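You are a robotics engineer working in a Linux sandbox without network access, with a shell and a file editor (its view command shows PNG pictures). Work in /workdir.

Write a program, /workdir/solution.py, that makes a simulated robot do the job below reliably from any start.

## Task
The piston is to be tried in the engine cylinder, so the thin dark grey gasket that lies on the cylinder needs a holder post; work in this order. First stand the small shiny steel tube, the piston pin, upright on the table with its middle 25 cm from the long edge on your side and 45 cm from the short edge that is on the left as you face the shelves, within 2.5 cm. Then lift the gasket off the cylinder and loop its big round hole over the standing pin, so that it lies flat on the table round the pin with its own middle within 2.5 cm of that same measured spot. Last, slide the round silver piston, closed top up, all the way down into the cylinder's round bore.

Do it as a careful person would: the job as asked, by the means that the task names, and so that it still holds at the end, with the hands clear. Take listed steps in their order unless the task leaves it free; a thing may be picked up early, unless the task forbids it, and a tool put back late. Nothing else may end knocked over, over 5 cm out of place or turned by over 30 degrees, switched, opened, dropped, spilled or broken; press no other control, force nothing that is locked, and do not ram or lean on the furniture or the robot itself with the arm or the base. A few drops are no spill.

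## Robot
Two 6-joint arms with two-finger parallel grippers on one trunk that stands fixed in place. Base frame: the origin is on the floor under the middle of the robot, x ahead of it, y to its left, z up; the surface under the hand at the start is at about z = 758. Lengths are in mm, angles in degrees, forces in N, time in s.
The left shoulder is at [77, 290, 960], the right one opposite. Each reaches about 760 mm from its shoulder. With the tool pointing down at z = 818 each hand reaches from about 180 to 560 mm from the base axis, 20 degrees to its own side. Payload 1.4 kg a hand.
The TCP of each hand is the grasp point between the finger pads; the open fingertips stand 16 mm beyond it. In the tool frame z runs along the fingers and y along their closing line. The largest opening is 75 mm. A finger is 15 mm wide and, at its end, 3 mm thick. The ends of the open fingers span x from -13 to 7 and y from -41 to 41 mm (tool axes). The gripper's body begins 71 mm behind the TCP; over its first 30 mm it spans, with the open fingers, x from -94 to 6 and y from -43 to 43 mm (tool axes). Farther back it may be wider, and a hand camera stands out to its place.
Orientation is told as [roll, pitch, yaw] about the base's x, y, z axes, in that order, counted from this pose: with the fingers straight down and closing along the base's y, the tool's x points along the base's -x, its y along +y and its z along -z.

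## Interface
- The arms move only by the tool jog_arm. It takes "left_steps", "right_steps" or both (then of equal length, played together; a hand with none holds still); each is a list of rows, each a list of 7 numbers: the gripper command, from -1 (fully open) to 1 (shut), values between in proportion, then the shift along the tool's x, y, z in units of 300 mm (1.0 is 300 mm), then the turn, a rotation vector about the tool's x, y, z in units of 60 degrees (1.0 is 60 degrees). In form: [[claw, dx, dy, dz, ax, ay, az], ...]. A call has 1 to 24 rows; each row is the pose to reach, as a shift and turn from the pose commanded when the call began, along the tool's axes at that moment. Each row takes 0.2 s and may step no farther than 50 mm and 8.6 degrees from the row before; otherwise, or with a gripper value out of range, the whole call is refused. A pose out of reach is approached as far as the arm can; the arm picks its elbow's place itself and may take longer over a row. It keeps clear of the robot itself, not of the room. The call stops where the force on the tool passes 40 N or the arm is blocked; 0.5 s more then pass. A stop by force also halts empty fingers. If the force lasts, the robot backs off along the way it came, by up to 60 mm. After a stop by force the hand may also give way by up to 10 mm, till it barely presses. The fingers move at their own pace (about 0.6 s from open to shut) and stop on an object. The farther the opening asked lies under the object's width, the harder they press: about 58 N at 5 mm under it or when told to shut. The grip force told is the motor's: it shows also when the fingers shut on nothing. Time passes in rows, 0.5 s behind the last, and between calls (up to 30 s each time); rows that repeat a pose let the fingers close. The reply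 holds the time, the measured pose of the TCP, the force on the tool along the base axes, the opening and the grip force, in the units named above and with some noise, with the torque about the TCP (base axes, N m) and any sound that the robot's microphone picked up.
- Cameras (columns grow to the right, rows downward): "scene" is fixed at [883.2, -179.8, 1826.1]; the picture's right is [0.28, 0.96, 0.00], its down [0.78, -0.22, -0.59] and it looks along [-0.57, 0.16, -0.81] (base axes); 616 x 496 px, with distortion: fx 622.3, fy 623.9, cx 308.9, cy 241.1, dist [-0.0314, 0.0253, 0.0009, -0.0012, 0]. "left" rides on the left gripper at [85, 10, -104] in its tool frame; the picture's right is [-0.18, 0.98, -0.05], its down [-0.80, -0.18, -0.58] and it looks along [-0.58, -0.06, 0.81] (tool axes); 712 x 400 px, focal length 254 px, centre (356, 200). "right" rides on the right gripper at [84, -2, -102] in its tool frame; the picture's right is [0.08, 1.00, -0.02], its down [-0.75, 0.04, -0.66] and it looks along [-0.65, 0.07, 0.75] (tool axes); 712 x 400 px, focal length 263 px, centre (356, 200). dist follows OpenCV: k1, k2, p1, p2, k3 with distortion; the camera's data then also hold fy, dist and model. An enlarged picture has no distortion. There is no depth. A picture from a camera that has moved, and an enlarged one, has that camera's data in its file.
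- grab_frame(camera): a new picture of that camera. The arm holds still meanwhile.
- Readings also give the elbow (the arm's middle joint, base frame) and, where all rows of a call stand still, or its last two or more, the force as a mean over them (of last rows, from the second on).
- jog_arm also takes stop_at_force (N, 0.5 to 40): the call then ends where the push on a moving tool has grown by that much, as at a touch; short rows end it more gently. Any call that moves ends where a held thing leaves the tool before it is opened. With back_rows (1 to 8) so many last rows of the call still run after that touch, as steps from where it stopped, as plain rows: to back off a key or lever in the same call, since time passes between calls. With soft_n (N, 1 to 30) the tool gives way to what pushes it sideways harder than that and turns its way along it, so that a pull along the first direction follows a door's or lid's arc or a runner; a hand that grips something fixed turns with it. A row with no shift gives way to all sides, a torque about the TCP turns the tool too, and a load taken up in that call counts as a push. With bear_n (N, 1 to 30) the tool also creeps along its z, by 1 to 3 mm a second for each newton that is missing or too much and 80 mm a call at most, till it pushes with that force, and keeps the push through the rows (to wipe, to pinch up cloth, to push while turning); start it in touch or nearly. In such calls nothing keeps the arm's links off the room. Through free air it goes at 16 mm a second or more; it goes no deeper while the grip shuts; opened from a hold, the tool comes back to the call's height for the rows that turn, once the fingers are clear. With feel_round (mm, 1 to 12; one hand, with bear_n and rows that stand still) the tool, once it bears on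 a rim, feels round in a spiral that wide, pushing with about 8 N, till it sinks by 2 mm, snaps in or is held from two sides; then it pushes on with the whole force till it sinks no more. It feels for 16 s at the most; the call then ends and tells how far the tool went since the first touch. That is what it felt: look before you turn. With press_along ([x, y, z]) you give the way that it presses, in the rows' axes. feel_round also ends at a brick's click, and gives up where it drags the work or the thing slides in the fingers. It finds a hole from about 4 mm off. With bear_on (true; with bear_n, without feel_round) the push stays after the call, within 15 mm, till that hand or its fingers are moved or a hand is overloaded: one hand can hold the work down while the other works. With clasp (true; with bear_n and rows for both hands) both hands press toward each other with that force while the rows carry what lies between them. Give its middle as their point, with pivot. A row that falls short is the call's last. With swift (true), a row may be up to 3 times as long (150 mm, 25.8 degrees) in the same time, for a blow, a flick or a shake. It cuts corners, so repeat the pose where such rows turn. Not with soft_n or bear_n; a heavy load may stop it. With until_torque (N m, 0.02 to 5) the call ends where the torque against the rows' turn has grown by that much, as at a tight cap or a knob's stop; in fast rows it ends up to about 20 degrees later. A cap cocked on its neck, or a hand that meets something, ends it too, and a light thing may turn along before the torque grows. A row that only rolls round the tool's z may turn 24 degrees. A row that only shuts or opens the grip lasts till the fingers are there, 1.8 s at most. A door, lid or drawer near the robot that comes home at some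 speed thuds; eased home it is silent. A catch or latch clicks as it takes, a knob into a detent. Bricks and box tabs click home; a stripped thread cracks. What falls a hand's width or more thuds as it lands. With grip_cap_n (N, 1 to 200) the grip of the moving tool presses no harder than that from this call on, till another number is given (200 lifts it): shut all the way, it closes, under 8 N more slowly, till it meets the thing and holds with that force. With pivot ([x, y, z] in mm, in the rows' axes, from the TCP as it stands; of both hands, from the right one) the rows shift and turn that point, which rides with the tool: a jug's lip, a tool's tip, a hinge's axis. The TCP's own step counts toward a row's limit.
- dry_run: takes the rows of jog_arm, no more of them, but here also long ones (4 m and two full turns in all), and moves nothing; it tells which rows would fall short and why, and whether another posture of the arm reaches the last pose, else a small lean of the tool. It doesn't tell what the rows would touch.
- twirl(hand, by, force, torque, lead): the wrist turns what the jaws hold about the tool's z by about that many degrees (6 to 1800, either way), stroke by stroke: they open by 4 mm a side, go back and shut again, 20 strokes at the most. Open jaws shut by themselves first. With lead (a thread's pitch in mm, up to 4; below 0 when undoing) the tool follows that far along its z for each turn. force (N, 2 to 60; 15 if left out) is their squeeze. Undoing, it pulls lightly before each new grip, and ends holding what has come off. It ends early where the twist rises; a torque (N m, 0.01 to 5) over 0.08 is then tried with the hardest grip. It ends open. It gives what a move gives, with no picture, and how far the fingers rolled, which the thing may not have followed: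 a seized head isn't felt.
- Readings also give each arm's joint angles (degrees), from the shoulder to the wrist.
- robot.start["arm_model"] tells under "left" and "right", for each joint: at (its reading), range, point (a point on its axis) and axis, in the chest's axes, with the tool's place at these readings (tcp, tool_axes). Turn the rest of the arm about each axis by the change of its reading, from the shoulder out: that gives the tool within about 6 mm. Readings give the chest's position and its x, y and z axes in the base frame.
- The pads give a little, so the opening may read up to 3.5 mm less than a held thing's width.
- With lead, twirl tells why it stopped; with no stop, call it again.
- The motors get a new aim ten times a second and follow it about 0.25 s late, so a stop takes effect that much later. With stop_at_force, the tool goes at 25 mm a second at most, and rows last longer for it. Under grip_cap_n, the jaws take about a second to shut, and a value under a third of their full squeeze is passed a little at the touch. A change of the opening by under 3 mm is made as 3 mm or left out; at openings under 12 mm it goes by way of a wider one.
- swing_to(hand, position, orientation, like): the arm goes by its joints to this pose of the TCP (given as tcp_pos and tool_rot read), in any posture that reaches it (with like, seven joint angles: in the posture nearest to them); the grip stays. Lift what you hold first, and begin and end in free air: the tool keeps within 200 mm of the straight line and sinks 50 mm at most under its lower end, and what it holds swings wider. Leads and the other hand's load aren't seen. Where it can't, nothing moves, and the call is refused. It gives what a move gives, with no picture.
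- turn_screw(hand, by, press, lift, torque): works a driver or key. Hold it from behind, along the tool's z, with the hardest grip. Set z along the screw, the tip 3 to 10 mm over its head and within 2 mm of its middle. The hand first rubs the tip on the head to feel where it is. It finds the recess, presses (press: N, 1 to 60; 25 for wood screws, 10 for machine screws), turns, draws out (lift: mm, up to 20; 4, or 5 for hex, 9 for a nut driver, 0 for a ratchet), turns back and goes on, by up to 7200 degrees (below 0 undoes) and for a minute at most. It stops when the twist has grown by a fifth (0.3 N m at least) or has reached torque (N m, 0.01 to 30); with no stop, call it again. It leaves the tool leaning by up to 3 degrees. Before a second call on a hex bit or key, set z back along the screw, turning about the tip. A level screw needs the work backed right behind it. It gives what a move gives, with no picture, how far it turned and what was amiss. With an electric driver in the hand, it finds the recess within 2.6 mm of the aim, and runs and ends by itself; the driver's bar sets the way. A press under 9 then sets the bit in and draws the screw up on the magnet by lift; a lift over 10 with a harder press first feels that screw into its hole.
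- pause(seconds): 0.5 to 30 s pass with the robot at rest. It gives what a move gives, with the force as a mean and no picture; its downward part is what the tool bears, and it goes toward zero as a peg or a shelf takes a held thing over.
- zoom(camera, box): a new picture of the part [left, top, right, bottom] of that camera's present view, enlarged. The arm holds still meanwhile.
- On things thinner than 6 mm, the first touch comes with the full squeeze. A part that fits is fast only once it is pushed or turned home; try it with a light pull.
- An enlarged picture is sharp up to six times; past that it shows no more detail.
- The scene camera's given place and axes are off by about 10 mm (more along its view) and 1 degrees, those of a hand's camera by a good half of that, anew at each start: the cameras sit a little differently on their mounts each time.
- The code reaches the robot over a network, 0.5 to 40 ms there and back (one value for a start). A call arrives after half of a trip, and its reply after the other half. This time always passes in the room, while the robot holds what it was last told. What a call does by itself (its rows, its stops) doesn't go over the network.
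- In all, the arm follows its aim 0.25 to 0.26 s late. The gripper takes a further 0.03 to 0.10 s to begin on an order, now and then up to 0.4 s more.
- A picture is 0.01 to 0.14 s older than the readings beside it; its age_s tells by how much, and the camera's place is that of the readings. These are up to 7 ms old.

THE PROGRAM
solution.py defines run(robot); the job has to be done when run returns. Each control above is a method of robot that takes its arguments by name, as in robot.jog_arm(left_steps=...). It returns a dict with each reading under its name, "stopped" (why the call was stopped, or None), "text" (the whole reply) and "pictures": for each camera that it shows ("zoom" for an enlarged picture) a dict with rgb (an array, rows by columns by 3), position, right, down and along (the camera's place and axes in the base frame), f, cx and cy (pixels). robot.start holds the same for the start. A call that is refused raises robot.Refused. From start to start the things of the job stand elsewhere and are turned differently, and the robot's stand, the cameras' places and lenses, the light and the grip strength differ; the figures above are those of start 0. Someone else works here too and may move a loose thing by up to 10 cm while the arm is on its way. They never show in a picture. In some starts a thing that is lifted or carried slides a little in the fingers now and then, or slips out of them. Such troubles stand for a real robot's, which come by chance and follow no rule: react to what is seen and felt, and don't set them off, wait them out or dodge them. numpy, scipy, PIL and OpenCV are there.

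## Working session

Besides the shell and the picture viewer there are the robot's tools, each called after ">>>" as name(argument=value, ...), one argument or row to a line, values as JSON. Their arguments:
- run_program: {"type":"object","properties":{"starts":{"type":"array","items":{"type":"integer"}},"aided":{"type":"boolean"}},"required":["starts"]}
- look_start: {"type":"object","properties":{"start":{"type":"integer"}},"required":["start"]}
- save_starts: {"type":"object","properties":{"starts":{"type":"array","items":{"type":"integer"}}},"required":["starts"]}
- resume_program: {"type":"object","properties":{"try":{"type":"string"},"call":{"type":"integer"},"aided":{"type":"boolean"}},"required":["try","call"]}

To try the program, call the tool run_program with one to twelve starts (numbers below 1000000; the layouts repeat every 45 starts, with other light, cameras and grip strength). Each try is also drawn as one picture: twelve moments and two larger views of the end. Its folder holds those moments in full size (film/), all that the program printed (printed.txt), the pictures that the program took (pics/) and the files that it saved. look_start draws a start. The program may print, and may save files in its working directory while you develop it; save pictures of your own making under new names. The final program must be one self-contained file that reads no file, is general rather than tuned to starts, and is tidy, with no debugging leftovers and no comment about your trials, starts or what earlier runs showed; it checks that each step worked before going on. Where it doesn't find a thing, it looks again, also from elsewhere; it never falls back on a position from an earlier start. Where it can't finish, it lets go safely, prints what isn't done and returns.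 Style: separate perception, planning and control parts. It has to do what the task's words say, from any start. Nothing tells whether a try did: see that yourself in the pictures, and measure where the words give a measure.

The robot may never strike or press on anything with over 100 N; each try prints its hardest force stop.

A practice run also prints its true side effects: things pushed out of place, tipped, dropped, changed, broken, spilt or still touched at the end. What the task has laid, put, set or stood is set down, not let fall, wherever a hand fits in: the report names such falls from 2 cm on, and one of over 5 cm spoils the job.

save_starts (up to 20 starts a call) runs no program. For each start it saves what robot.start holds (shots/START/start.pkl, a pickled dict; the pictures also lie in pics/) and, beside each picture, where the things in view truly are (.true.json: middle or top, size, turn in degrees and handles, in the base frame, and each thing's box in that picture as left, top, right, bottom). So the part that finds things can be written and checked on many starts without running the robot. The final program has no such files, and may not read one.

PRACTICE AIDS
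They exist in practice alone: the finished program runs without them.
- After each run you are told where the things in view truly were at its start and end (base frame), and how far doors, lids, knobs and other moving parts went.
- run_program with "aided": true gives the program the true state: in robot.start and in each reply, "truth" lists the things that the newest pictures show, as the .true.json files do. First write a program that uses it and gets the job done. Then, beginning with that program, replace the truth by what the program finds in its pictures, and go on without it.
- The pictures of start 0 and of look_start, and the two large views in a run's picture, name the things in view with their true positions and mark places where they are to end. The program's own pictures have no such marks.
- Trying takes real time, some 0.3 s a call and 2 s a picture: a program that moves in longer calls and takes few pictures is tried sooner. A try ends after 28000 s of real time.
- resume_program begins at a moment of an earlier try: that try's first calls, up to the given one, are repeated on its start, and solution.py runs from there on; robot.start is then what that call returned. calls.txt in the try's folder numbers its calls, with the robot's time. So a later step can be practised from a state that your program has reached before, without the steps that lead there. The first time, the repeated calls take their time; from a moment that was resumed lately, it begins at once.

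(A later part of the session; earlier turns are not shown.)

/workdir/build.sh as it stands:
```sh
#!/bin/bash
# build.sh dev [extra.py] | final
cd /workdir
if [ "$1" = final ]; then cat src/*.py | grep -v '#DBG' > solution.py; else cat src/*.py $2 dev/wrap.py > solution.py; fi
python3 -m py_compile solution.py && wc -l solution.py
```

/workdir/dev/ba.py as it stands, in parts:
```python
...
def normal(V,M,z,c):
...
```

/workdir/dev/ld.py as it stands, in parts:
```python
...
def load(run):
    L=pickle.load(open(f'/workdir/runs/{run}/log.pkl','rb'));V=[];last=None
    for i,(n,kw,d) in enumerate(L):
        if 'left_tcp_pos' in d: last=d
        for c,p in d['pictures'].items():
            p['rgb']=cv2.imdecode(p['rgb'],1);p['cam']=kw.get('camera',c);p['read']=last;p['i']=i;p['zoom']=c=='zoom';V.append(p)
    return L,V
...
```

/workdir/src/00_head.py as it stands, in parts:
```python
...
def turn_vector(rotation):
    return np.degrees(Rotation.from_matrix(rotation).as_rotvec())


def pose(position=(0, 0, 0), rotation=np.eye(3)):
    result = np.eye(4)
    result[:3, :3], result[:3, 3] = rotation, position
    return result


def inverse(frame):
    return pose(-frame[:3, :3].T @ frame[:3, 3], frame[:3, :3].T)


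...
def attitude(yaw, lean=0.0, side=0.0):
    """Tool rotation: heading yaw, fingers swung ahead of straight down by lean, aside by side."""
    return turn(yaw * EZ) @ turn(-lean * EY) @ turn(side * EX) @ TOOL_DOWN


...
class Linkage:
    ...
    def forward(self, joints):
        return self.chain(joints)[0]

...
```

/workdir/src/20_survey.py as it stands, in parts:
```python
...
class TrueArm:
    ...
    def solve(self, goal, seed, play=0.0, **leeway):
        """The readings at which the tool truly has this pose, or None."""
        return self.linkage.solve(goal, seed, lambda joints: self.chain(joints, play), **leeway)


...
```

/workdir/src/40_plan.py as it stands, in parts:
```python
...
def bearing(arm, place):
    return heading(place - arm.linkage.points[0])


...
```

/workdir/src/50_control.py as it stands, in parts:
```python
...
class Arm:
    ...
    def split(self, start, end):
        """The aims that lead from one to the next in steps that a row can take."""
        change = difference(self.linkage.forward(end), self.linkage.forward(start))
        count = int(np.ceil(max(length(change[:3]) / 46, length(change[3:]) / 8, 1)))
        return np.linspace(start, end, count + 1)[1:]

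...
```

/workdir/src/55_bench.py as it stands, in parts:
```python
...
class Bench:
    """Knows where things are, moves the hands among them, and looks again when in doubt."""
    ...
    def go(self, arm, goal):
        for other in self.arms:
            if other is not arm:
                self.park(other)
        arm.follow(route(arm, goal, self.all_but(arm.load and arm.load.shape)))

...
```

```bash
cd /workdir; grep DRY runs/048_start66/printed.txt; sed -n 148,154p runs/047_start66/calls.txt | cut -c1-300; python3 - <<'E'
import pickle,numpy as np
np.set_printoptions(precision=1,suppress=True)
L=pickle.load(open('runs/047_start66/log.pkl','rb'))
for i in (149,150,151): print(i,{k:v for k,v in L[i][2].items() if k.startswith('right') and k[6:] in('tcp_pos','tool_rot','joint angles') or 'allow' in k})
print(L[0][2]['arm_model']['right'])
E
grep -n "class Linkage" -A75 src/*.py | cut -d- -f3- | head -100
```

```text
DRY {'stopped': None, 'text': 'every row is in reach', 'every row is in reach': ''}
DRY {'stopped': None, 'text': 'every row is in reach', 'every row is in reach': ''}
DRY {'stopped': None, 'text': 'right hand would fall short: row 3, 4 (row 3: joint 4 at its end (1 is at the shoulder); short by 11.0 mm and 0.0 degrees; no clear posture reaches the last pose from here)'}
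148 307.9 s jog_arm
149 308.8 s jog_arm
150 309.9 s jog_arm
151 311.3 s jog_arm
152 312.6 s jog_arm
153 314.1 s jog_arm
154 315.3 s jog_arm
149 {'right_tcp_pos': [219.4, -18.0, 815.4], 'right_tool_rot': [2.9, -1.9, 55.8], 'right_joint angles': [58.7, 28.6, 0.0, 107.6, 41.9, 87.2, 2.9], "right joints allow a turn about the tool's z of": [120.0, -10.0]}
150 {'right_tcp_pos': [219.3, -17.6, 806.6], 'right_tool_rot': [3.0, -2.0, 55.8], 'right_joint angles': [58.7, 29.6, 0.0, 108.3, 39.9, 87.1, 2.9], "right joints allow a turn about the tool's z of": [110.0, 0.0]}
151 {'right_tcp_pos': [219.3, -17.6, 806.6], 'right_tool_rot': [3.0, -2.0, 55.8], 'right_joint angles': [58.7, 29.6, 0.0, 108.3, 40.0, 87.1, 2.9], "right joints allow a turn about the tool's z of": [110.0, 0.0]}
{'at': [30.41, 14.33, 0.0, 92.99, 72.41, 89.59, 30.29], 'range': [[-148.0, 173.0], [-88.0, 118.0], [0.0, 0.0], [2.0, 175.0], [-88.0, 88.0], [2.0, 178.0], [-118.0, 118.0]], 'point': [[60.0, -300.0, -40.9], [77.2, -289.9, 0.0], [77.2, -289.9, 0.0], [133.6, -256.8, 255.8], [350.7, -129.4, 240.2], [385.1, -109.2, 166.4], [351.0, -128.9, 130.9]], 'axis': [[0.0, 0.0, 1.0], [-0.5062, 0.8624, 0.0], [0.0, 0.0, 0.0], [-0.5062, 0.8624, 0.0], [-0.5062, 0.8624, 0.0], [-0.8624, -0.5062, -0.0049], [0.0006, 0.0087, -1.0]], 'slides': [False, False, False, False, False, False, False], 'tcp': [307.1, -127.8, -0.2], 'tool_axes': [[-1.0, -0.0022, -0.0006], [-0.0022, 1.0, 0.0087], [0.0006, 0.0087, -1.0]]}
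src/00_head.py:111:class Linkage:
    """An arm's nominal kinematics, as its motors read them."""

    JOINTS = [0, 1, 3, 4, 5, 6]
    STRAIGHTEST_ELBOW = 22.0

    def __init__(self, start, hand):
        model, chest = start["arm_model"][hand], np.array(start["chest position"])
        self.home = np.array(model["at"])[self.JOINTS]
        self.points = np.array(model["point"])[self.JOINTS] + chest
        self.axes = unit(np.array(model["axis"])[self.JOINTS])
        tool_axes = Rotation.from_matrix(np.array(model["tool_axes"]).T).as_matrix()
        self.tool = pose(chest + model["tcp"], tool_axes)
        self.low, self.high = (np.array(model["range"])[self.JOINTS] + [3.0, -3.0]).T
        self.low[2] = self.STRAIGHTEST_ELBOW

    def chain(self, joints):
        """The tool's pose, and a point on and the direction of each joint's axis."""
        rotation, shift = np.eye(3), np.zeros(3)
        points, axes = np.empty((6, 3)), np.empty((6, 3))
        for i, angle in enumerate(joints - self.home):
            points[i], axes[i] = rotation @ self.points[i] + shift, rotation @ self.axes[i]
            rotation = rotation @ turn(angle * self.axes[i])
            shift = points[i] - rotation @ self.points[i]
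        return pose(shift, rotation) @ self.tool, points, axes

    def forward(self, joints):
        return self.chain(joints)[0]

    def solve(self, goal, seed, chain=None, slack=0.0, stray=0.2):
        """Joint angles at which this chain, or the one given, has the tool at the goal; or None.

        Slack widens the joints' ranges; the tool's rotation may stray from the goal's that far.
        """
        low, high, lever = self.low - slack, self.high + slack, np.r_[1.0, 1.0, 1.0, 0.4, 0.4, 0.4]
        joints = np.clip(seed, low, high)
        for _ in range(25):
            tool, points, axes = (chain or self.chain)(joints)
            error = difference(goal, tool)
            slope, free = joint_slopes(tool[:3, 3], points, axes) * lever[:, None], np.ones(6)
            for _ in range(2):
                slope = slope * free
                step = np.linalg.solve(slope.T @ slope + 1e-4 * np.eye(6), slope.T @ (error * lever))
                free = np.where(step > 0, joints < high, joints > low)
            step *= 25.0 / max(np.abs(step).max(), 25.0)
            before, joints = joints, np.clip(joints + step, low, high)
            if np.abs(joints - before).max() < 0.01:
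                break
        return joints if length(error[:3]) < 1.0 and length(error[3:]) < stray else None

    def room(self, joints):
        """How far the nearest joint is from the end of its range."""
        return min((joints - self.low).min(), (self.high - joints).min())


def joint_slopes(position, points, axes):
    """Shift and turn of a point on the hand per degree of each joint."""
    return np.vstack([np.radians(np.cross(axes, position - points)).T, axes.T])
```

View /workdir/runs/048_start66/film.png

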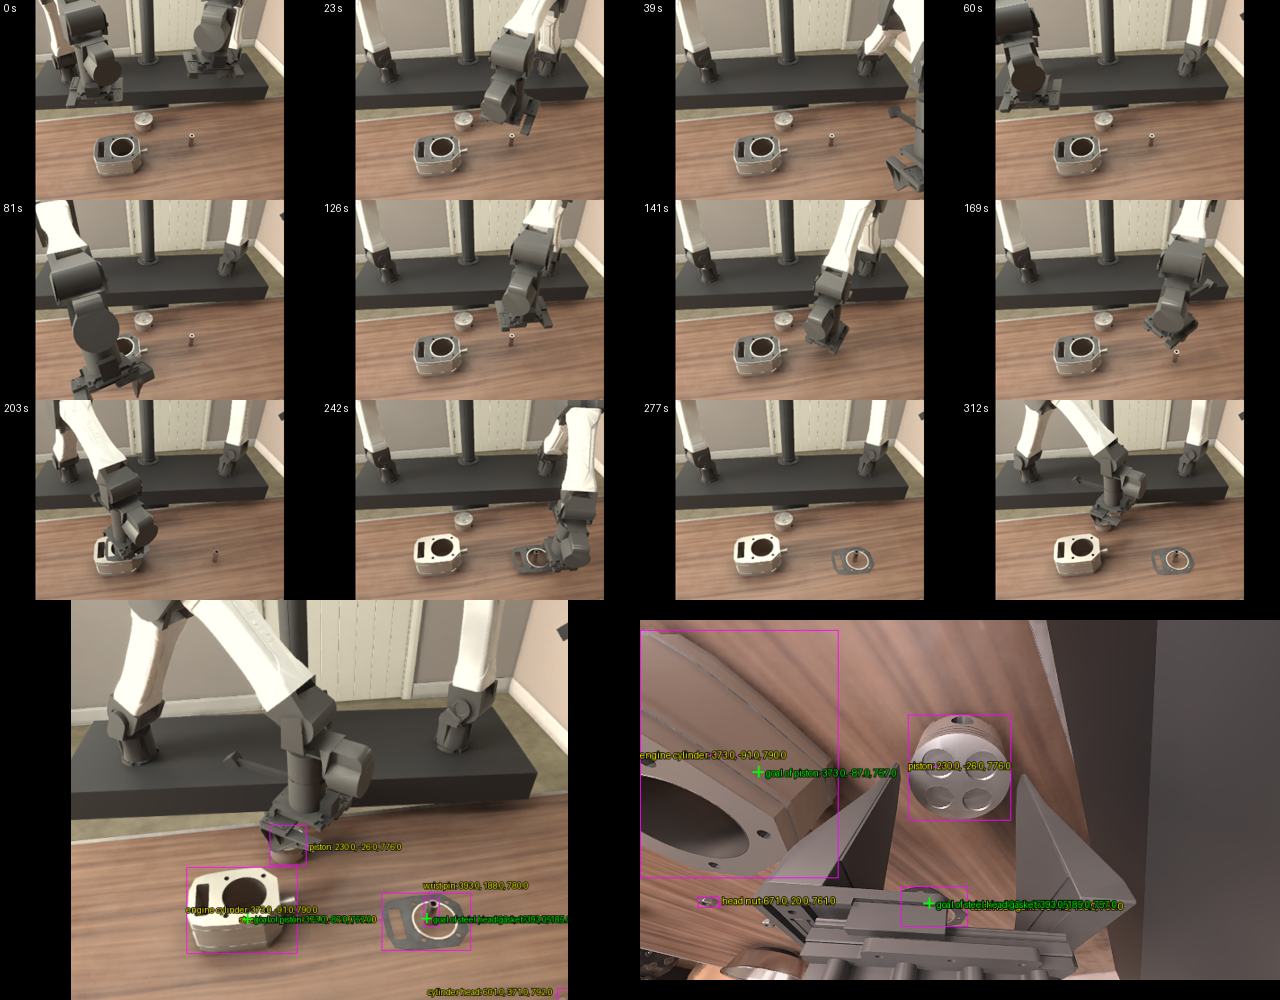

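```bash
cd /workdir; python3 - <<'E'
import pickle,numpy as np
L=pickle.load(open('runs/047_start66/log.pkl','rb'))
rows=L[150][1]['right_steps']; print(np.round(np.array(rows)*[1,300,300,300,60,60,60],2))
open('/tmp/c3.txt','w').write(f'''import json
    def show(tag, r): print(tag, {{k: v for k, v in r.items() if k not in ('pictures', 'truth', 'text') and not k.startswith(('left_', 'right_', 'chest'))}}, r.get('right_tcp_pos'), [l for l in r['text'].split(chr(10)) if not l.startswith(('left_', 'right_', 'chest'))])
    rows = {rows}
    show('DRY', robot.dry_run(right_steps=rows))
    show('JOG', robot.jog_arm(right_steps=rows))
    show('JOG', robot.jog_arm(right_steps=[[-1, 0, 0, 0, 0, 0, 0]] * 2))
    for a in (3,6,10,20,-3,-6,-10,-20): show(('DRY',a), robot.dry_run(right_steps=[[-1, 0, 0, 0, 0, 0, a/60]]))
    for a in (3,6,10,20,40,-3,-6,-10,-20,-40): show(('DRYy',a), robot.dry_run(right_steps=[[-1, 0, a/300, 0, 0, 0, 0]]))
''')
E
python3 dev/resume.py 047_start66 149 "$(cat /tmp/c3.txt)"
```

```text
[[-1.    4.41 -1.16  9.02  0.24  0.93  0.15]
 [-1.    4.67 -1.25 14.49  0.29  0.95  0.15]
 [-1.    4.93 -1.34 19.96  0.34  0.98  0.16]
 [-1.    5.19 -1.44 25.42  0.39  1.    0.16]
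 [-1.    5.44 -1.55 30.89  0.44  1.03  0.16]
 [-1.    5.44 -1.55 30.89  0.44  1.03  0.16]
 [-1.    5.44 -1.55 30.89  0.44  1.03  0.16]]
2489 solution.py
```

>>> resume_program(
  try="047_start66",
  call=149,
)

```text
start 66: the program ran to its end; ended at 311 s after 21 calls; force stops 0; side effects: the hand isn't clear of piston; picture: runs/049_start66/film.png
truly, at the start (base frame, mm): 
truly, at the end (base frame, mm): wrist pin middle [393.0, 188.0, 780.0], turned 177.0 degrees; steel head gasket middle [391.0, 183.0, 758.0], turned -88.0 degrees; piston middle [230.0, -26.0, 776.0], turned -120.0 degrees; cylinder bore top [373.0, -87.0, 757.0], turned -97.0 degrees; engine cylinder middle [373.0, -91.0, 790.0], turned -85.0 degrees; cylinder stud middle [511.0, 532.0, 761.0], turned -82.0 degrees; cylinder stud middle [508.0, 572.0, 761.0], turned -86.0 degrees; cylinder stud middle [516.0, 552.0, 761.0], turned -84.0 degrees; cylinder stud middle [513.0, 591.0, 761.0], turned -88.0 degrees; spark plug middle [587.0, 379.0, 836.0], turned -27.0 degrees; cylinder head middle [601.0, 371.0, 792.0], turned -27.0 degrees; head nut middle [671.0, 20.0, 761.0], turned -67.0 degrees
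d 20.0 degrees; no clear posture reaches the last pose from here; it does with the tool turned by [-8.0, 13.0, 1.0] degrees about the base axes)"]
('DRYy', 3) {'stopped': None, 'every row is in reach': ''} None ['every row is in reach']
('DRYy', 6) {'stopped': None, 'right hand would fall short': "row 1 (row 1: the arm would meet the robot's body; short by 6.0 mm and 0.0 degrees; no clear posture reaches the last pose from here; it does with the tool turned by [-12.0, 8.0, 1.0] degrees about the base axes)"} None ["right hand would fall short: row 1 (row 1: the arm would meet the robot's body; short by 6.0 mm and 0.0 degrees; no clear posture reaches the last pose from here; it does with the tool turned by [-12.0, 8.0, 1.0] degrees about the base axes)"]
('DRYy', 10) {'stopped': None, 'right hand would fall short': "row 1 (row 1: the arm would meet the robot's body; short by 10.0 mm and 0.0 degrees; no clear posture reaches the last pose from here; it does with the tool turned by [-3.0, 15.0, 1.0] degrees about the base axes)"} None ["right hand would fall short: row 1 (row 1: the arm would meet the robot's body; short by 10.0 mm and 0.0 degrees; no clear posture reaches the last pose from here; it does with the tool turned by [-3.0, 15.0, 1.0] degrees about the base axes)"]
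('DRYy', 20) {'stopped': None, 'right hand would fall short': "row 1 (row 1: the arm would meet the robot's body; short by 20.0 mm and 0.0 degrees; no clear posture reaches the last pose from here)"} None ["right hand would fall short: row 1 (row 1: the arm would meet the robot's body; short by 20.0 mm and 0.0 degrees; no clear posture reaches the last pose from here)"]
('DRYy', 40) {'stopped': None, 'right hand would fall short': "row 1 (row 1: the arm would meet the robot's body; short by 40.0 mm and 0.0 degrees; no clear posture reaches the last pose from here)"} None ["right hand would fall short: row 1 (row 1: the arm would meet the robot's body; short by 40.0 mm and 0.0 degrees; no clear posture reaches the last pose from here)"]
('DRYy', -3) {'stopped': None, 'every row is in reach': ''} None ['every row is in reach']
('DRYy', -6) {'stopped': None, 'every row is in reach': ''} None ['every row is in reach']
('DRYy', -10) {'stopped': None, 'every row is in reach': ''} None ['every row is in reach']
('DRYy', -20) {'stopped': None, 'every row is in reach': ''} None ['every row is in reach']
('DRYy', -40) {'stopped': None, 'every row is in reach': ''} None ['every row is in reach']
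```

```bash
cd /workdir; cut -c1-520 runs/049_start66/printed.txt
```

```text
DRY {'stopped': None, 'right hand would fall short': "row 3, 4, 5, 6, 7 (row 3: the arm would meet the robot's body; short by 7.0 mm and 0.0 degrees; no clear posture reaches the last pose from here; it does with the tool turned by [-12.0, 8.0, 1.0] degrees about the base axes)"} None ["right hand would fall short: row 3, 4, 5, 6, 7 (row 3: the arm would meet the robot's body; short by 7.0 mm and 0.0 degrees; no clear posture reaches the last pose from here; it does with the tool turned by [-12.0, 8.0, 1.0] degrees
JOG {'stopped': None, 'time': 310.0, 'right hand out of reach, approached as far as the arm can': "row 3 (row 3: the arm would meet the robot's body; short by 7.0 mm and 0.0 degrees)", "right joints allow a turn about the tool's z of": [110.0, 0.0]} [219.1, -17.7, 806.7] ['time: 310.0', "right hand out of reach, approached as far as the arm can: row 3 (row 3: the arm would meet the robot's body; short by 7.0 mm and 0.0 degrees)", "right joints allow a turn about the tool's z of: [110.0, 0.0]"]
JOG {'stopped': None, 'time': 310.9, "right joints allow a turn about the tool's z of": [110.0, 0.0]} [219.1, -17.7, 806.7] ['time: 310.9', "right joints allow a turn about the tool's z of: [110.0, 0.0]"]
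('DRY', 3) {'stopped': None, 'every row is in reach': ''} None ['every row is in reach']
('DRY', 6) {'stopped': None, 'every row is in reach': ''} None ['every row is in reach']
('DRY', 10) {'stopped': None, 'every row is in reach': ''} None ['every row is in reach']
('DRY', 20) {'stopped': None, 'every row is in reach': ''} None ['every row is in reach']
('DRY', -3) {'stopped': None, 'right hand would fall short': "row 1 (row 1: the arm would meet the robot's body; short by 0.0 mm and 3.0 degrees; no clear posture reaches the last pose from here; it does with the tool turned by [-13.0, 8.0, 1.0] degrees about the base axes)"} None ["right hand would fall short: row 1 (row 1: the arm would meet the robot's body; short by 0.0 mm and 3.0 degrees; no clear posture reaches the last pose from here; it does with the tool turned by [-13.0, 8.0, 1.0] degrees about the base 
('DRY', -6) {'stopped': None, 'right hand would fall short': "row 1 (row 1: the arm would meet the robot's body; short by 0.0 mm and 6.0 degrees; no clear posture reaches the last pose from here; it does with the tool turned by [-13.0, 7.0, 1.0] degrees about the base axes)"} None ["right hand would fall short: row 1 (row 1: the arm would meet the robot's body; short by 0.0 mm and 6.0 degrees; no clear posture reaches the last pose from here; it does with the tool turned by [-13.0, 7.0, 1.0] degrees about the base 
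('DRY', -10) {'stopped': None, 'right hand would fall short': "row 1 (row 1: the arm would meet the robot's body; short by 0.0 mm and 10.0 degrees; no clear posture reaches the last pose from here; it does with the tool turned by [-14.0, 6.0, 1.0] degrees about the base axes)"} None ["right hand would fall short: row 1 (row 1: the arm would meet the robot's body; short by 0.0 mm and 10.0 degrees; no clear posture reaches the last pose from here; it does with the tool turned by [-14.0, 6.0, 1.0] degrees about the ba
('DRY', -20) {'stopped': None, 'right hand would fall short': "row 1 (row 1: the arm would meet the robot's body; short by 0.0 mm and 20.0 degrees; no clear posture reaches the last pose from here; it does with the tool turned by [-8.0, 13.0, 1.0] degrees about the base axes)"} None ["right hand would fall short: row 1 (row 1: the arm would meet the robot's body; short by 0.0 mm and 20.0 degrees; no clear posture reaches the last pose from here; it does with the tool turned by [-8.0, 13.0, 1.0] degrees about the ba
('DRYy', 3) {'stopped': None, 'every row is in reach': ''} None ['every row is in reach']
('DRYy', 6) {'stopped': None, 'right hand would fall short': "row 1 (row 1: the arm would meet the robot's body; short by 6.0 mm and 0.0 degrees; no clear posture reaches the last pose from here; it does with the tool turned by [-12.0, 8.0, 1.0] degrees about the base axes)"} None ["right hand would fall short: row 1 (row 1: the arm would meet the robot's body; short by 6.0 mm and 0.0 degrees; no clear posture reaches the last pose from here; it does with the tool turned by [-12.0, 8.0, 1.0] degrees about the base 
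('DRYy', 10) {'stopped': None, 'right hand would fall short': "row 1 (row 1: the arm would meet the robot's body; short by 10.0 mm and 0.0 degrees; no clear posture reaches the last pose from here; it does with the tool turned by [-3.0, 15.0, 1.0] degrees about the base axes)"} None ["right hand would fall short: row 1 (row 1: the arm would meet the robot's body; short by 10.0 mm and 0.0 degrees; no clear posture reaches the last pose from here; it does with the tool turned by [-3.0, 15.0, 1.0] degrees about the ba
('DRYy', 20) {'stopped': None, 'right hand would fall short': "row 1 (row 1: the arm would meet the robot's body; short by 20.0 mm and 0.0 degrees; no clear posture reaches the last pose from here)"} None ["right hand would fall short: row 1 (row 1: the arm would meet the robot's body; short by 20.0 mm and 0.0 degrees; no clear posture reaches the last pose from here)"]
('DRYy', 40) {'stopped': None, 'right hand would fall short': "row 1 (row 1: the arm would meet the robot's body; short by 40.0 mm and 0.0 degrees; no clear posture reaches the last pose from here)"} None ["right hand would fall short: row 1 (row 1: the arm would meet the robot's body; short by 40.0 mm and 0.0 degrees; no clear posture reaches the last pose from here)"]
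('DRYy', -3) {'stopped': None, 'every row is in reach': ''} None ['every row is in reach']
('DRYy', -6) {'stopped': None, 'every row is in reach': ''} None ['every row is in reach']
('DRYy', -10) {'stopped': None, 'every row is in reach': ''} None ['every row is in reach']
('DRYy', -20) {'stopped': None, 'every row is in reach': ''} None ['every row is in reach']
('DRYy', -40) {'stopped': None, 'every row is in reach': ''} None ['every row is in reach']
```

```bash
cd /workdir; cat > dev/short.py <<'E'
import pickle,glob,re,collections,sys
K=collections.Counter()
for f in sorted(f for r in sys.argv[1:] for f in glob.glob(f'runs/{r}*/log.pkl')):
    L=pickle.load(open(f,'rb')); c=0
    for i,(n,k,d) in enumerate(L):
        for key in d:
            K[key]+=1
            if 'reach' in key and 'every' not in key:
                c+=1
                if c<=3: h=key.split()[0]; print(f[5:16],i,h,d[h+'_tcp_pos'],d[h+'_tool_rot'],d[key][:150])
print([k for k in K if not k.startswith(('left_','right_'))])
E
python3 dev/short.py 02 03 04; grep -n "def gripper_hulls" -A22 src/*.py | cut -d- -f3-; grep -n "class TrueArm" -A62 src/*.py | cut -d- -f3-
```

```text
045_start45 2 left [98.7, 444.9, 1047.8] [-0.6, -9.9, 67.9] row 4 (row 4: joint 4 at its end (1 is at the shoulder); short by 42.0 mm and 7.0 degrees)
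045_start45 6 left [390.2, 508.1, 1015.2] [-4.0, -4.3, 65.5] row 4 (row 4: joint 4 at its end (1 is at the shoulder); short by 9.0 mm and 1.0 degrees)
045_start45 9 left [370.6, 533.9, 1017.3] [-4.6, -4.3, 70.6] row 1 (row 1: joint 4 at its end (1 is at the shoulder); short by 13.0 mm and 2.0 degrees)
047_start66 150 right [219.3, -17.6, 806.6] [3.0, -2.0, 55.8] row 3 (row 3: the arm would meet the robot's body; short by 7.0 mm and 0.0 degrees)
047_start66 199 right [218.6, -16.8, 804.5] [2.6, -1.7, 56.2] row 1 (row 1: the arm would meet the robot's body; short by 4.0 mm and 0.0 degrees)
047_start66 201 right [219.9, -15.1, 802.8] [2.7, -2.2, 56.2] row 2 (row 2: the arm would meet the robot's body; short by 4.0 mm and 0.0 degrees)
047_start71 245 left [291.8, -81.7, 839.1] [-4.8, -41.3, -32.4] row 1 (row 1: the arm would meet the robot's body; short by 3.0 mm and 0.0 degrees)
047_start71 248 left [290.0, -79.6, 832.2] [-3.4, -40.7, -33.8] row 2 (row 2: the arm would meet the robot's body; short by 4.0 mm and 1.0 degrees)
047_start71 249 left [290.0, -79.6, 832.2] [-3.4, -40.7, -33.8] row 2 (row 2: the arm would meet the robot's body; short by 3.0 mm and 0.0 degrees)
049_start66 2 right [219.1, -17.7, 806.7] [3.0, -2.0, 55.8] row 3 (row 3: the arm would meet the robot's body; short by 7.0 mm and 0.0 degrees)
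['stopped', 'time', 'chest position', 'chest axes', 'truth', 'arm_model', 'pictures', "right joints allow a turn about the tool's z of", "left joints allow a turn about the tool's z of", 'taken', '5.00 times; it has an f, cx and cy of its own', '4.98 times; it has an f, cx and cy of its own', '4.25 times; it has an f, cx and cy of its own', '3.15 times; it has an f, cx and cy of its own', '4.21 times; it has an f, cx and cy of its own', '1.60 times; it has an f, cx and cy of its own', '2.08 times; it has an f, cx and cy of its own', '1.76 times; it has an f, cx and cy of its own', '1.79 times; it has an f, cx and cy of its own', '1.77 times; it has an f, cx and cy of its own', '1.62 times; it has an f, cx and cy of its own', '1.72 times; it has an f, cx and cy of its own', '2.17 times; it has an f, cx and cy of its own', '1.55 times; it has an f, cx and cy of its own', '2.04 times; it has an f, cx and cy of its own', '2.96 times; it has an f, cx and cy of its own', '2.94 times; it has an f, cx and cy of its own', '2.53 times; it has an f, cx and cy of its own', '2.19 times; it has an f, cx and cy of its own', '1.57 times; it has an f, cx and cy of its own', '2.18 times; it has an f, cx and cy of its own', '1.54 times; it has an f, cx and cy of its own', '2.21 times; it has an f, cx and cy of its own', '1.52 times; it has an f, cx and cy of its own', '4.91 times; it has an f, cx and cy of its own', '4.82 times; it has an f, cx and cy of its own', '3.83 times; it has an f, cx and cy of its own', '3.45 times; it has an f, cx and cy of its own', '3.48 times; it has an f, cx and cy of its own', '3.74 times; it has an f, cx and cy of its own', '1.98 times; it has an f, cx and cy of its own', '1.84 times; it has an f, cx and cy of its own', '1.64 times; it has an f, cx and cy of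 its own', '1.99 times; it has an f, cx and cy of its own', '2.99 times; it has an f, cx and cy of its own', '2.98 times; it has an f, cx and cy of its own', '2.24 times; it has an f, cx and cy of its own', '1.50 times; it has an f, cx and cy of its own', '1.47 times; it has an f, cx and cy of its own', '4.17 times; it has an f, cx and cy of its own', 'the right tool went since the first touch', '1.48 times; it has an f, cx and cy of its own', '1.56 times; it has an f, cx and cy of its own', '1.46 times; it has an f, cx and cy of its own', '1.42 times; it has an f, cx and cy of its own', '1.53 times; it has an f, cx and cy of its own', '1.51 times; it has an f, cx and cy of its own', '1.49 times; it has an f, cx and cy of its own', '1.43 times; it has an f, cx and cy of its own', '1.40 times; it has an f, cx and cy of its own', '1.37 times; it has an f, cx and cy of its own', '1.61 times; it has an f, cx and cy of its own', '1.00 times; it has an f, cx and cy of its own', '1.39 times; it has an f, cx and cy of its own', '1.34 times; it has an f, cx and cy of its own', '4.30 times; it has an f, cx and cy of its own', '4.26 times; it has an f, cx and cy of its own', '3.73 times; it has an f, cx and cy of its own', '2.89 times; it has an f, cx and cy of its own', '2.92 times; it has an f, cx and cy of its own', '2.12 times; it has an f, cx and cy of its own', '2.67 times; it has an f, cx and cy of its own', '1.68 times; it has an f, cx and cy of its own', '1.65 times; it has an f, cx and cy of its own', '1.63 times; it has an f, cx and cy of its own', '2.05 times; it has an f, cx and cy of its own', '1.86 times; it has an f, cx and cy of its own', '2.25 times; it has an f, cx and cy of its own', '3.39 times; it has an f, cx and cy of its own', '3.36 times; it has an f, cx and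 cy of its own', '2.86 times; it has an f, cx and cy of its own', '1.88 times; it has an f, cx and cy of its own', '2.26 times; it has an f, cx and cy of its own', '3.42 times; it has an f, cx and cy of its own', '3.41 times; it has an f, cx and cy of its own', '2.87 times; it has an f, cx and cy of its own', '2.44 times; it has an f, cx and cy of its own', '2.45 times; it has an f, cx and cy of its own', '1.83 times; it has an f, cx and cy of its own', '1.67 times; it has an f, cx and cy of its own', '1.91 times; it has an f, cx and cy of its own', '2.27 times; it has an f, cx and cy of its own', '1.80 times; it has an f, cx and cy of its own', '4.29 times; it has an f, cx and cy of its own', '3.31 times; it has an f, cx and cy of its own', '2.65 times; it has an f, cx and cy of its own', '2.66 times; it has an f, cx and cy of its own', '2.00 times; it has an f, cx and cy of its own', '1.11 times; it has an f, cx and cy of its own', '1.15 times; it has an f, cx and cy of its own', '1.04 times; it has an f, cx and cy of its own', '1.18 times; it has an f, cx and cy of its own', '1.78 times; it has an f, cx and cy of its own', '1.45 times; it has an f, cx and cy of its own', '2.13 times; it has an f, cx and cy of its own', '1.70 times; it has an f, cx and cy of its own', '2.63 times; it has an f, cx and cy of its own', '2.61 times; it has an f, cx and cy of its own', '2.84 times; it has an f, cx and cy of its own', '2.82 times; it has an f, cx and cy of its own', '2.15 times; it has an f, cx and cy of its own', 'stopped in row 19 (right hand)', '1.90 times; it has an f, cx and cy of its own', '1.59 times; it has an f, cx and cy of its own', '1.89 times; it has an f, cx and cy of its own', '1.75 times; it has an f, cx and cy of its own', 'stopped in row 6 (left hand)', '1.93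 times; it has an f, cx and cy of its own', '1.69 times; it has an f, cx and cy of its own', '1.94 times; it has an f, cx and cy of its own', '1.73 times; it has an f, cx and cy of its own', '2.58 times; it has an f, cx and cy of its own', '2.56 times; it has an f, cx and cy of its own', '2.37 times; it has an f, cx and cy of its own', '2.31 times; it has an f, cx and cy of its own', '1.74 times; it has an f, cx and cy of its own', '2.54 times; it has an f, cx and cy of its own', '2.38 times; it has an f, cx and cy of its own', '2.33 times; it has an f, cx and cy of its own', '1.66 times; it has an f, cx and cy of its own', '2.55 times; it has an f, cx and cy of its own', '2.34 times; it has an f, cx and cy of its own', '4.54 times; it has an f, cx and cy of its own', '4.49 times; it has an f, cx and cy of its own', '3.60 times; it has an f, cx and cy of its own', '3.17 times; it has an f, cx and cy of its own', '3.19 times; it has an f, cx and cy of its own', '1.92 times; it has an f, cx and cy of its own', '2.36 times; it has an f, cx and cy of its own', '1.97 times; it has an f, cx and cy of its own', '1.81 times; it has an f, cx and cy of its own', '2.85 times; it has an f, cx and cy of its own', '2.09 times; it has an f, cx and cy of its own', '2.06 times; it has an f, cx and cy of its own', '1.25 times; it has an f, cx and cy of its own', '1.22 times; it has an f, cx and cy of its own', '1.23 times; it has an f, cx and cy of its own', '3.44 times; it has an f, cx and cy of its own', '2.28 times; it has an f, cx and cy of its own', '2.59 times; it has an f, cx and cy of its own', '2.41 times; it has an f, cx and cy of its own', '2.52 times; it has an f, cx and cy of its own', '3.63 times; it has an f, cx and cy of its own', '3.69 times; it has an f, cx and cy of its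 own', '2.73 times; it has an f, cx and cy of its own', '2.57 times; it has an f, cx and cy of its own', '2.40 times; it has an f, cx and cy of its own', '2.20 times; it has an f, cx and cy of its own', '3.67 times; it has an f, cx and cy of its own', '2.72 times; it has an f, cx and cy of its own', '4.94 times; it has an f, cx and cy of its own', '3.04 times; it has an f, cx and cy of its own', '3.08 times; it has an f, cx and cy of its own', '2.02 times; it has an f, cx and cy of its own', 'stopped in row 4 (right hand)', '2.07 times; it has an f, cx and cy of its own', '2.93 times; it has an f, cx and cy of its own', '2.50 times; it has an f, cx and cy of its own', 'stopped in row 6 (right hand)', '2.22 times; it has an f, cx and cy of its own', '2.90 times; it has an f, cx and cy of its own', '2.49 times; it has an f, cx and cy of its own', 'stopped in row 7 (right hand)', '2.75 times; it has an f, cx and cy of its own', '2.01 times; it has an f, cx and cy of its own', '2.03 times; it has an f, cx and cy of its own', 'stopped in row 3 (left hand)', '1.87 times; it has an f, cx and cy of its own', 'stopped in row 1 (left hand)', '4.65 times; it has an f, cx and cy of its own', '4.71 times; it has an f, cx and cy of its own', '3.25 times; it has an f, cx and cy of its own', '3.33 times; it has an f, cx and cy of its own', '1.71 times; it has an f, cx and cy of its own', '1.85 times; it has an f, cx and cy of its own', '3.03 times; it has an f, cx and cy of its own', '3.51 times; it has an f, cx and cy of its own', '3.49 times; it has an f, cx and cy of its own', '2.23 times; it has an f, cx and cy of its own', '2.76 times; it has an f, cx and cy of its own', 'stopped in row 5 (right hand)', 'stopped in row 11 (right hand)', '1.96 times; it has an f, cx and cy of its own',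 '2.81 times; it has an f, cx and cy of its own', '1.82 times; it has an f, cx and cy of its own', 'stopped in row 14 (left hand)', '2.10 times; it has an f, cx and cy of its own', '3.64 times; it has an f, cx and cy of its own', '3.22 times; it has an f, cx and cy of its own', '2.47 times; it has an f, cx and cy of its own', '1.41 times; it has an f, cx and cy of its own', '1.26 times; it has an f, cx and cy of its own', '1.32 times; it has an f, cx and cy of its own', '2.14 times; it has an f, cx and cy of its own', '2.42 times; it has an f, cx and cy of its own', '2.88 times; it has an f, cx and cy of its own', '3.23 times; it has an f, cx and cy of its own', '4.12 times; it has an f, cx and cy of its own', 'heard', 'stopped in row 9 (right hand)', '3.18 times; it has an f, cx and cy of its own', '2.29 times; it has an f, cx and cy of its own', '3.16 times; it has an f, cx and cy of its own', '3.20 times; it has an f, cx and cy of its own', '3.24 times; it has an f, cx and cy of its own', '2.30 times; it has an f, cx and cy of its own', '3.52 times; it has an f, cx and cy of its own', '3.10 times; it has an f, cx and cy of its own', '2.78 times; it has an f, cx and cy of its own', '2.77 times; it has an f, cx and cy of its own', '2.74 times; it has an f, cx and cy of its own', '1.35 times; it has an f, cx and cy of its own', '1.09 times; it has an f, cx and cy of its own', '1.05 times; it has an f, cx and cy of its own', '1.08 times; it has an f, cx and cy of its own', 'stopped in row 21 (right hand)', '1.06 times; it has an f, cx and cy of its own', '1.03 times; it has an f, cx and cy of its own', '2.39 times; it has an f, cx and cy of its own', '1.02 times; it has an f, cx and cy of its own', '1.36 times; it has an f, cx and cy of its own', '1.31 times; it has an f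, cx and cy of its own', '4.88 times; it has an f, cx and cy of its own', '3.12 times; it has an f, cx and cy of its own', '3.14 times; it has an f, cx and cy of its own', '2.16 times; it has an f, cx and cy of its own', '2.11 times; it has an f, cx and cy of its own', '1.95 times; it has an f, cx and cy of its own', '1.44 times; it has an f, cx and cy of its own', '3.01 times; it has an f, cx and cy of its own', '3.00 times; it has an f, cx and cy of its own', '2.60 times; it has an f, cx and cy of its own', '2.32 times; it has an f, cx and cy of its own', '2.95 times; it has an f, cx and cy of its own', '1.10 times; it has an f, cx and cy of its own', '1.01 times; it has an f, cx and cy of its own', '2.48 times; it has an f, cx and cy of its own', '4.81 times; it has an f, cx and cy of its own', '4.76 times; it has an f, cx and cy of its own', '3.28 times; it has an f, cx and cy of its own', '1.14 times; it has an f, cx and cy of its own', '2.70 times; it has an f, cx and cy of its own', '1.29 times; it has an f, cx and cy of its own', '1.27 times; it has an f, cx and cy of its own', '3.57 times; it has an f, cx and cy of its own', '3.11 times; it has an f, cx and cy of its own', '2.68 times; it has an f, cx and cy of its own', '3.05 times; it has an f, cx and cy of its own', '4.59 times; it has an f, cx and cy of its own', '4.56 times; it has an f, cx and cy of its own', '4.68 times; it has an f, cx and cy of its own', '3.02 times; it has an f, cx and cy of its own', '1.58 times; it has an f, cx and cy of its own', '2.35 times; it has an f, cx and cy of its own', '2.64 times; it has an f, cx and cy of its own', '2.62 times; it has an f, cx and cy of its own', '2.91 times; it has an f, cx and cy of its own', '2.83 times; it has an f, cx and cy of its own', '3.54 times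; it has an f, cx and cy of its own', '3.21 times; it has an f, cx and cy of its own', '3.88 times; it has an f, cx and cy of its own', '2.69 times; it has an f, cx and cy of its own', '3.56 times; it has an f, cx and cy of its own', '2.80 times; it has an f, cx and cy of its own', '4.04 times; it has an f, cx and cy of its own', '3.87 times; it has an f, cx and cy of its own', '2.79 times; it has an f, cx and cy of its own', '4.32 times; it has an f, cx and cy of its own', '3.77 times; it has an f, cx and cy of its own', '3.30 times; it has an f, cx and cy of its own', '3.96 times; it has an f, cx and cy of its own', '3.93 times; it has an f, cx and cy of its own', '3.27 times; it has an f, cx and cy of its own', '4.40 times; it has an f, cx and cy of its own', '1.28 times; it has an f, cx and cy of its own', '3.85 times; it has an f, cx and cy of its own', '3.79 times; it has an f, cx and cy of its own', '4.00 times; it has an f, cx and cy of its own', '3.65 times; it has an f, cx and cy of its own', '2.51 times; it has an f, cx and cy of its own', '1.17 times; it has an f, cx and cy of its own', '4.60 times; it has an f, cx and cy of its own', '3.13 times; it has an f, cx and cy of its own', '2.46 times; it has an f, cx and cy of its own', '2.43 times; it has an f, cx and cy of its own', '3.07 times; it has an f, cx and cy of its own', '3.34 times; it has an f, cx and cy of its own', '3.37 times; it has an f, cx and cy of its own', '4.02 times; it has an f, cx and cy of its own', '4.48 times; it has an f, cx and cy of its own', '4.42 times; it has an f, cx and cy of its own', '3.70 times; it has an f, cx and cy of its own', '3.06 times; it has an f, cx and cy of its own', '2.71 times; it has an f, cx and cy of its own', '1.16 times; it has an f, cx and cy of its own',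 '4.35 times; it has an f, cx and cy of its own', '3.98 times; it has an f, cx and cy of its own', '4.55 times; it has an f, cx and cy of its own', '4.53 times; it has an f, cx and cy of its own', '4.45 times; it has an f, cx and cy of its own', '4.44 times; it has an f, cx and cy of its own', '3.91 times; it has an f, cx and cy of its own', 'stopped in row 5 (left hand)', '3.92 times; it has an f, cx and cy of its own', '4.24 times; it has an f, cx and cy of its own', '1.33 times; it has an f, cx and cy of its own', '3.81 times; it has an f, cx and cy of its own', '4.16 times; it has an f, cx and cy of its own', '4.09 times; it has an f, cx and cy of its own', '4.08 times; it has an f, cx and cy of its own', '4.14 times; it has an f, cx and cy of its own', '4.72 times; it has an f, cx and cy of its own', '4.69 times; it has an f, cx and cy of its own', '1.38 times; it has an f, cx and cy of its own', '4.07 times; it has an f, cx and cy of its own', '3.46 times; it has an f, cx and cy of its own', '4.31 times; it has an f, cx and cy of its own', '4.84 times; it has an f, cx and cy of its own', '4.51 times; it has an f, cx and cy of its own', 'stopped in row 18 (right hand)', 'stopped in row 4 (left hand)', 'left hand out of reach, approached as far as the arm can', 'stopped in row 13 (left hand)', '4.39 times; it has an f, cx and cy of its own', '3.75 times; it has an f, cx and cy of its own', '2.97 times; it has an f, cx and cy of its own', '1.12 times; it has an f, cx and cy of its own', '4.19 times; it has an f, cx and cy of its own', 'right hand out of reach, approached as far as the arm can', '3.61 times; it has an f, cx and cy of its own', 'every row is in reach', 'right hand would fall short']
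src/10_view.py:5:def gripper_hulls(opening):
    """Corners of convex bodies that enclose the fingers and the palm, in the tool frame."""
    ends = [(7, 0, 16), (7, 3.5, 16), (-5, 0, 16), (-5, 3.5, 16)]
    knees = [(7, 0, -11), (7, 8.5, -11), (-30, 0, -11), (-30, 6, -11)]
    roots = [(7, 2, -65), (7, 27, -65), (7, 27, -52), (-75, 2, -52), (-75, 12, -52)]
    fingers = [(np.array(part) + opening / 2 * EY) * [1, side, 1]
               for part in (ends + knees, knees + roots) for side in (1, -1)]
    half = max(opening / 2 + 27, 45)
    return fingers + [np.array(list(itertools.product((7, -94), (-half, half), (-53, -110))))]


class Station:
    """Where a camera stood for one or more pictures. The survey keeps `pose` up to date."""

    def __init__(self, camera, picture, posture=None):
        axes = np.array([picture["right"], picture["down"], picture["along"]]).T
        self.camera = camera
        self.stated = pose(picture["position"], Rotation.from_matrix(axes).as_matrix())
        self.pose = self.stated
        self.posture = posture
        self.own_error = np.zeros(6)


src/20_survey.py:14:class TrueArm:
    """Maps an arm's readings to the pose that its hand truly has.

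    The errors are the base's pose, each joint's zero, each joint's sag under its gravity torque
    and the camera's pose on the wrist. The fingers are placed by where the camera sees them.

    The base's error includes a shift that makes up for the wrist's pitch. Apart from its height,
    it acts only as far as a slight flexing of the elbow takes it up, so it fades at full stretch.
    """

    PLAY = np.array([0.14, 0.03, 0.01, 0.01, 0.055, 0.03])
    USUAL = np.r_[-1, 0, 0, 0, -0.95, 0, np.zeros(6), 0, 0.04, 0.04, 0.35, 0.7, 0, np.zeros(6)]
    SPREAD = np.r_[2, 3.5, 12, 0.3, 0.4, 1.2, 1.2, 0.8, 0.8, 3.5, 2.5, 3,
                   0.001, 0.02, 0.03, 0.12, 0.2, 0.001, 5, 5, 6, 0.6, 0.6, 0.6]
    LINK_WEIGHTS = np.array([0.0, 13.0, 7.5, 4.0, 4.0, 5.0])
    SHIFT_PER_PITCH, MOST_FLEX = 4.0, 8.3
    FADING = np.array([1, 1, 0, 1, 1, 1])

    def __init__(self, linkage, picture):
        self.linkage = linkage
        self.errors = self.USUAL.copy()
        self.stated_mount = inverse(linkage.tool) @ Station("", picture).stated
        self.tool_in_camera = inverse(self.stated_mount)

    @property
    def base_error(self):
        base, zero = self.errors.reshape(4, 6)[:2]
        return self.FADING * base + np.eye(6)[0] * self.SHIFT_PER_PITCH * zero[3]

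    def footing(self, share):
        base = self.linkage.points[0]
        return nudged(pose(base), share * self.base_error) @ pose(-base)

    def flexing(self, points, axes):
        """How much longer the base's error makes the arm, and how much flexing could make it."""
        shoulder, elbow, wrist = points[1:4]
        needed = length(carry(self.footing(1), wrist) - shoulder) - length(wrist - shoulder) or 1e-6
        slope = np.radians(unit(wrist - shoulder) @ np.cross(axes[2], wrist - elbow))
        return needed, np.sign(needed) * np.hypot(self.MOST_FLEX * slope, 2.0)

    def torques(self, tool, points, axes):
        centres = np.vstack([points[1:], carry(tool, (-44, 0, -90))])
        levers = np.array([self.LINK_WEIGHTS[i:] @ (centres[i:] - points[i]) for i in range(6)])
        return (np.cross(levers, -EZ) * axes).sum(1) / 1000

    def camera(self, posture, stated=None):
        """The camera's true pose."""
        tool, points, axes = chain = self.linkage.chain(posture.joints)
        base, zero, sag, mount = self.errors.reshape(4, 6)
        bent = self.linkage.forward(posture.joints + posture.play + zero + sag * self.torques(*chain))
        needed, possible = self.flexing(points, axes)
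        footing = shifted(self.footing(np.clip(possible / needed, 0, 1)), base[2] * EZ)
        stated_mount = self.stated_mount if stated is None else inverse(tool) @ stated
        return footing @ bent @ nudged(stated_mount, mount)

    def slopes(self, posture):
        """How the camera's true pose changes with each of the errors."""
        tool, points, axes = chain = self.linkage.chain(posture.joints)
        eye = carry(tool, self.stated_mount[:3, 3])
        by_base, at_wrist = (np.c_[np.eye(6, 3), joint_slopes(place, points[:1], np.eye(3))]
                             for place in (eye, points[3]))
        needed, possible = self.flexing(points, axes)
        if possible / needed < 1:
```

```bash
cd /workdir; sed -i '$d' dev/short.py; cat > dev/_probe.py <<'E'

def run(robot):
    import pickle
    robot = robot._r
    bench = Bench(robot); rng = np.random.default_rng(0); out = []
    for arm in bench.arms:
        bench.go(arm, pose((340, 100 if arm.hand == 'left' else -100, 930), attitude(0, 0)))
        origin = inverse(arm.linkage.forward(arm.aim)); n = 0
        while n < 350:
            y, z = rng.uniform(-300, 300), rng.choice([rng.uniform(770, 830), rng.uniform(770, 960)])
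            R = attitude(bearing(arm, np.array([240, y, z])) + rng.uniform(-100, 100), rng.uniform(-25, 55), rng.normal(0, 4))
            xs = np.linspace(350, 152, 23) + rng.uniform(0, 9)
            if arm.linkage.solve(pose((xs[0], y, z), R), arm.linkage.home) is None or arm.linkage.solve(pose((xs[12], y, z), R), arm.linkage.home) is None: continue
            n += 1; claw = rng.choice([-1, 0.4])
            steps = [origin @ pose((xs[0], y, z + 60), R)] + [origin @ pose((x, y, z), R) for x in xs]
            rows = [np.r_[claw, s[:3, 3] / 300, turn_vector(s[:3, :3]) / 60].tolist() for s in steps]
            out.append((arm.hand, y, z, R, xs, claw, robot.dry_run(**{arm.hand + '_steps': rows})['text']))
    pickle.dump(out, open('probe.pkl', 'wb'))
E
./build.sh dev dev/_probe.py
```

```text
2482 solution.py
```

>>> run_program(
  starts=[66],
  aided=true,
)

```text
start 66: the program ran to its end; ended at 37 s after 704 calls; force stops 0; side effects: none; picture: runs/050_start66/film.png
truly, at the start (base frame, mm): 
truly, at the end (base frame, mm):
```

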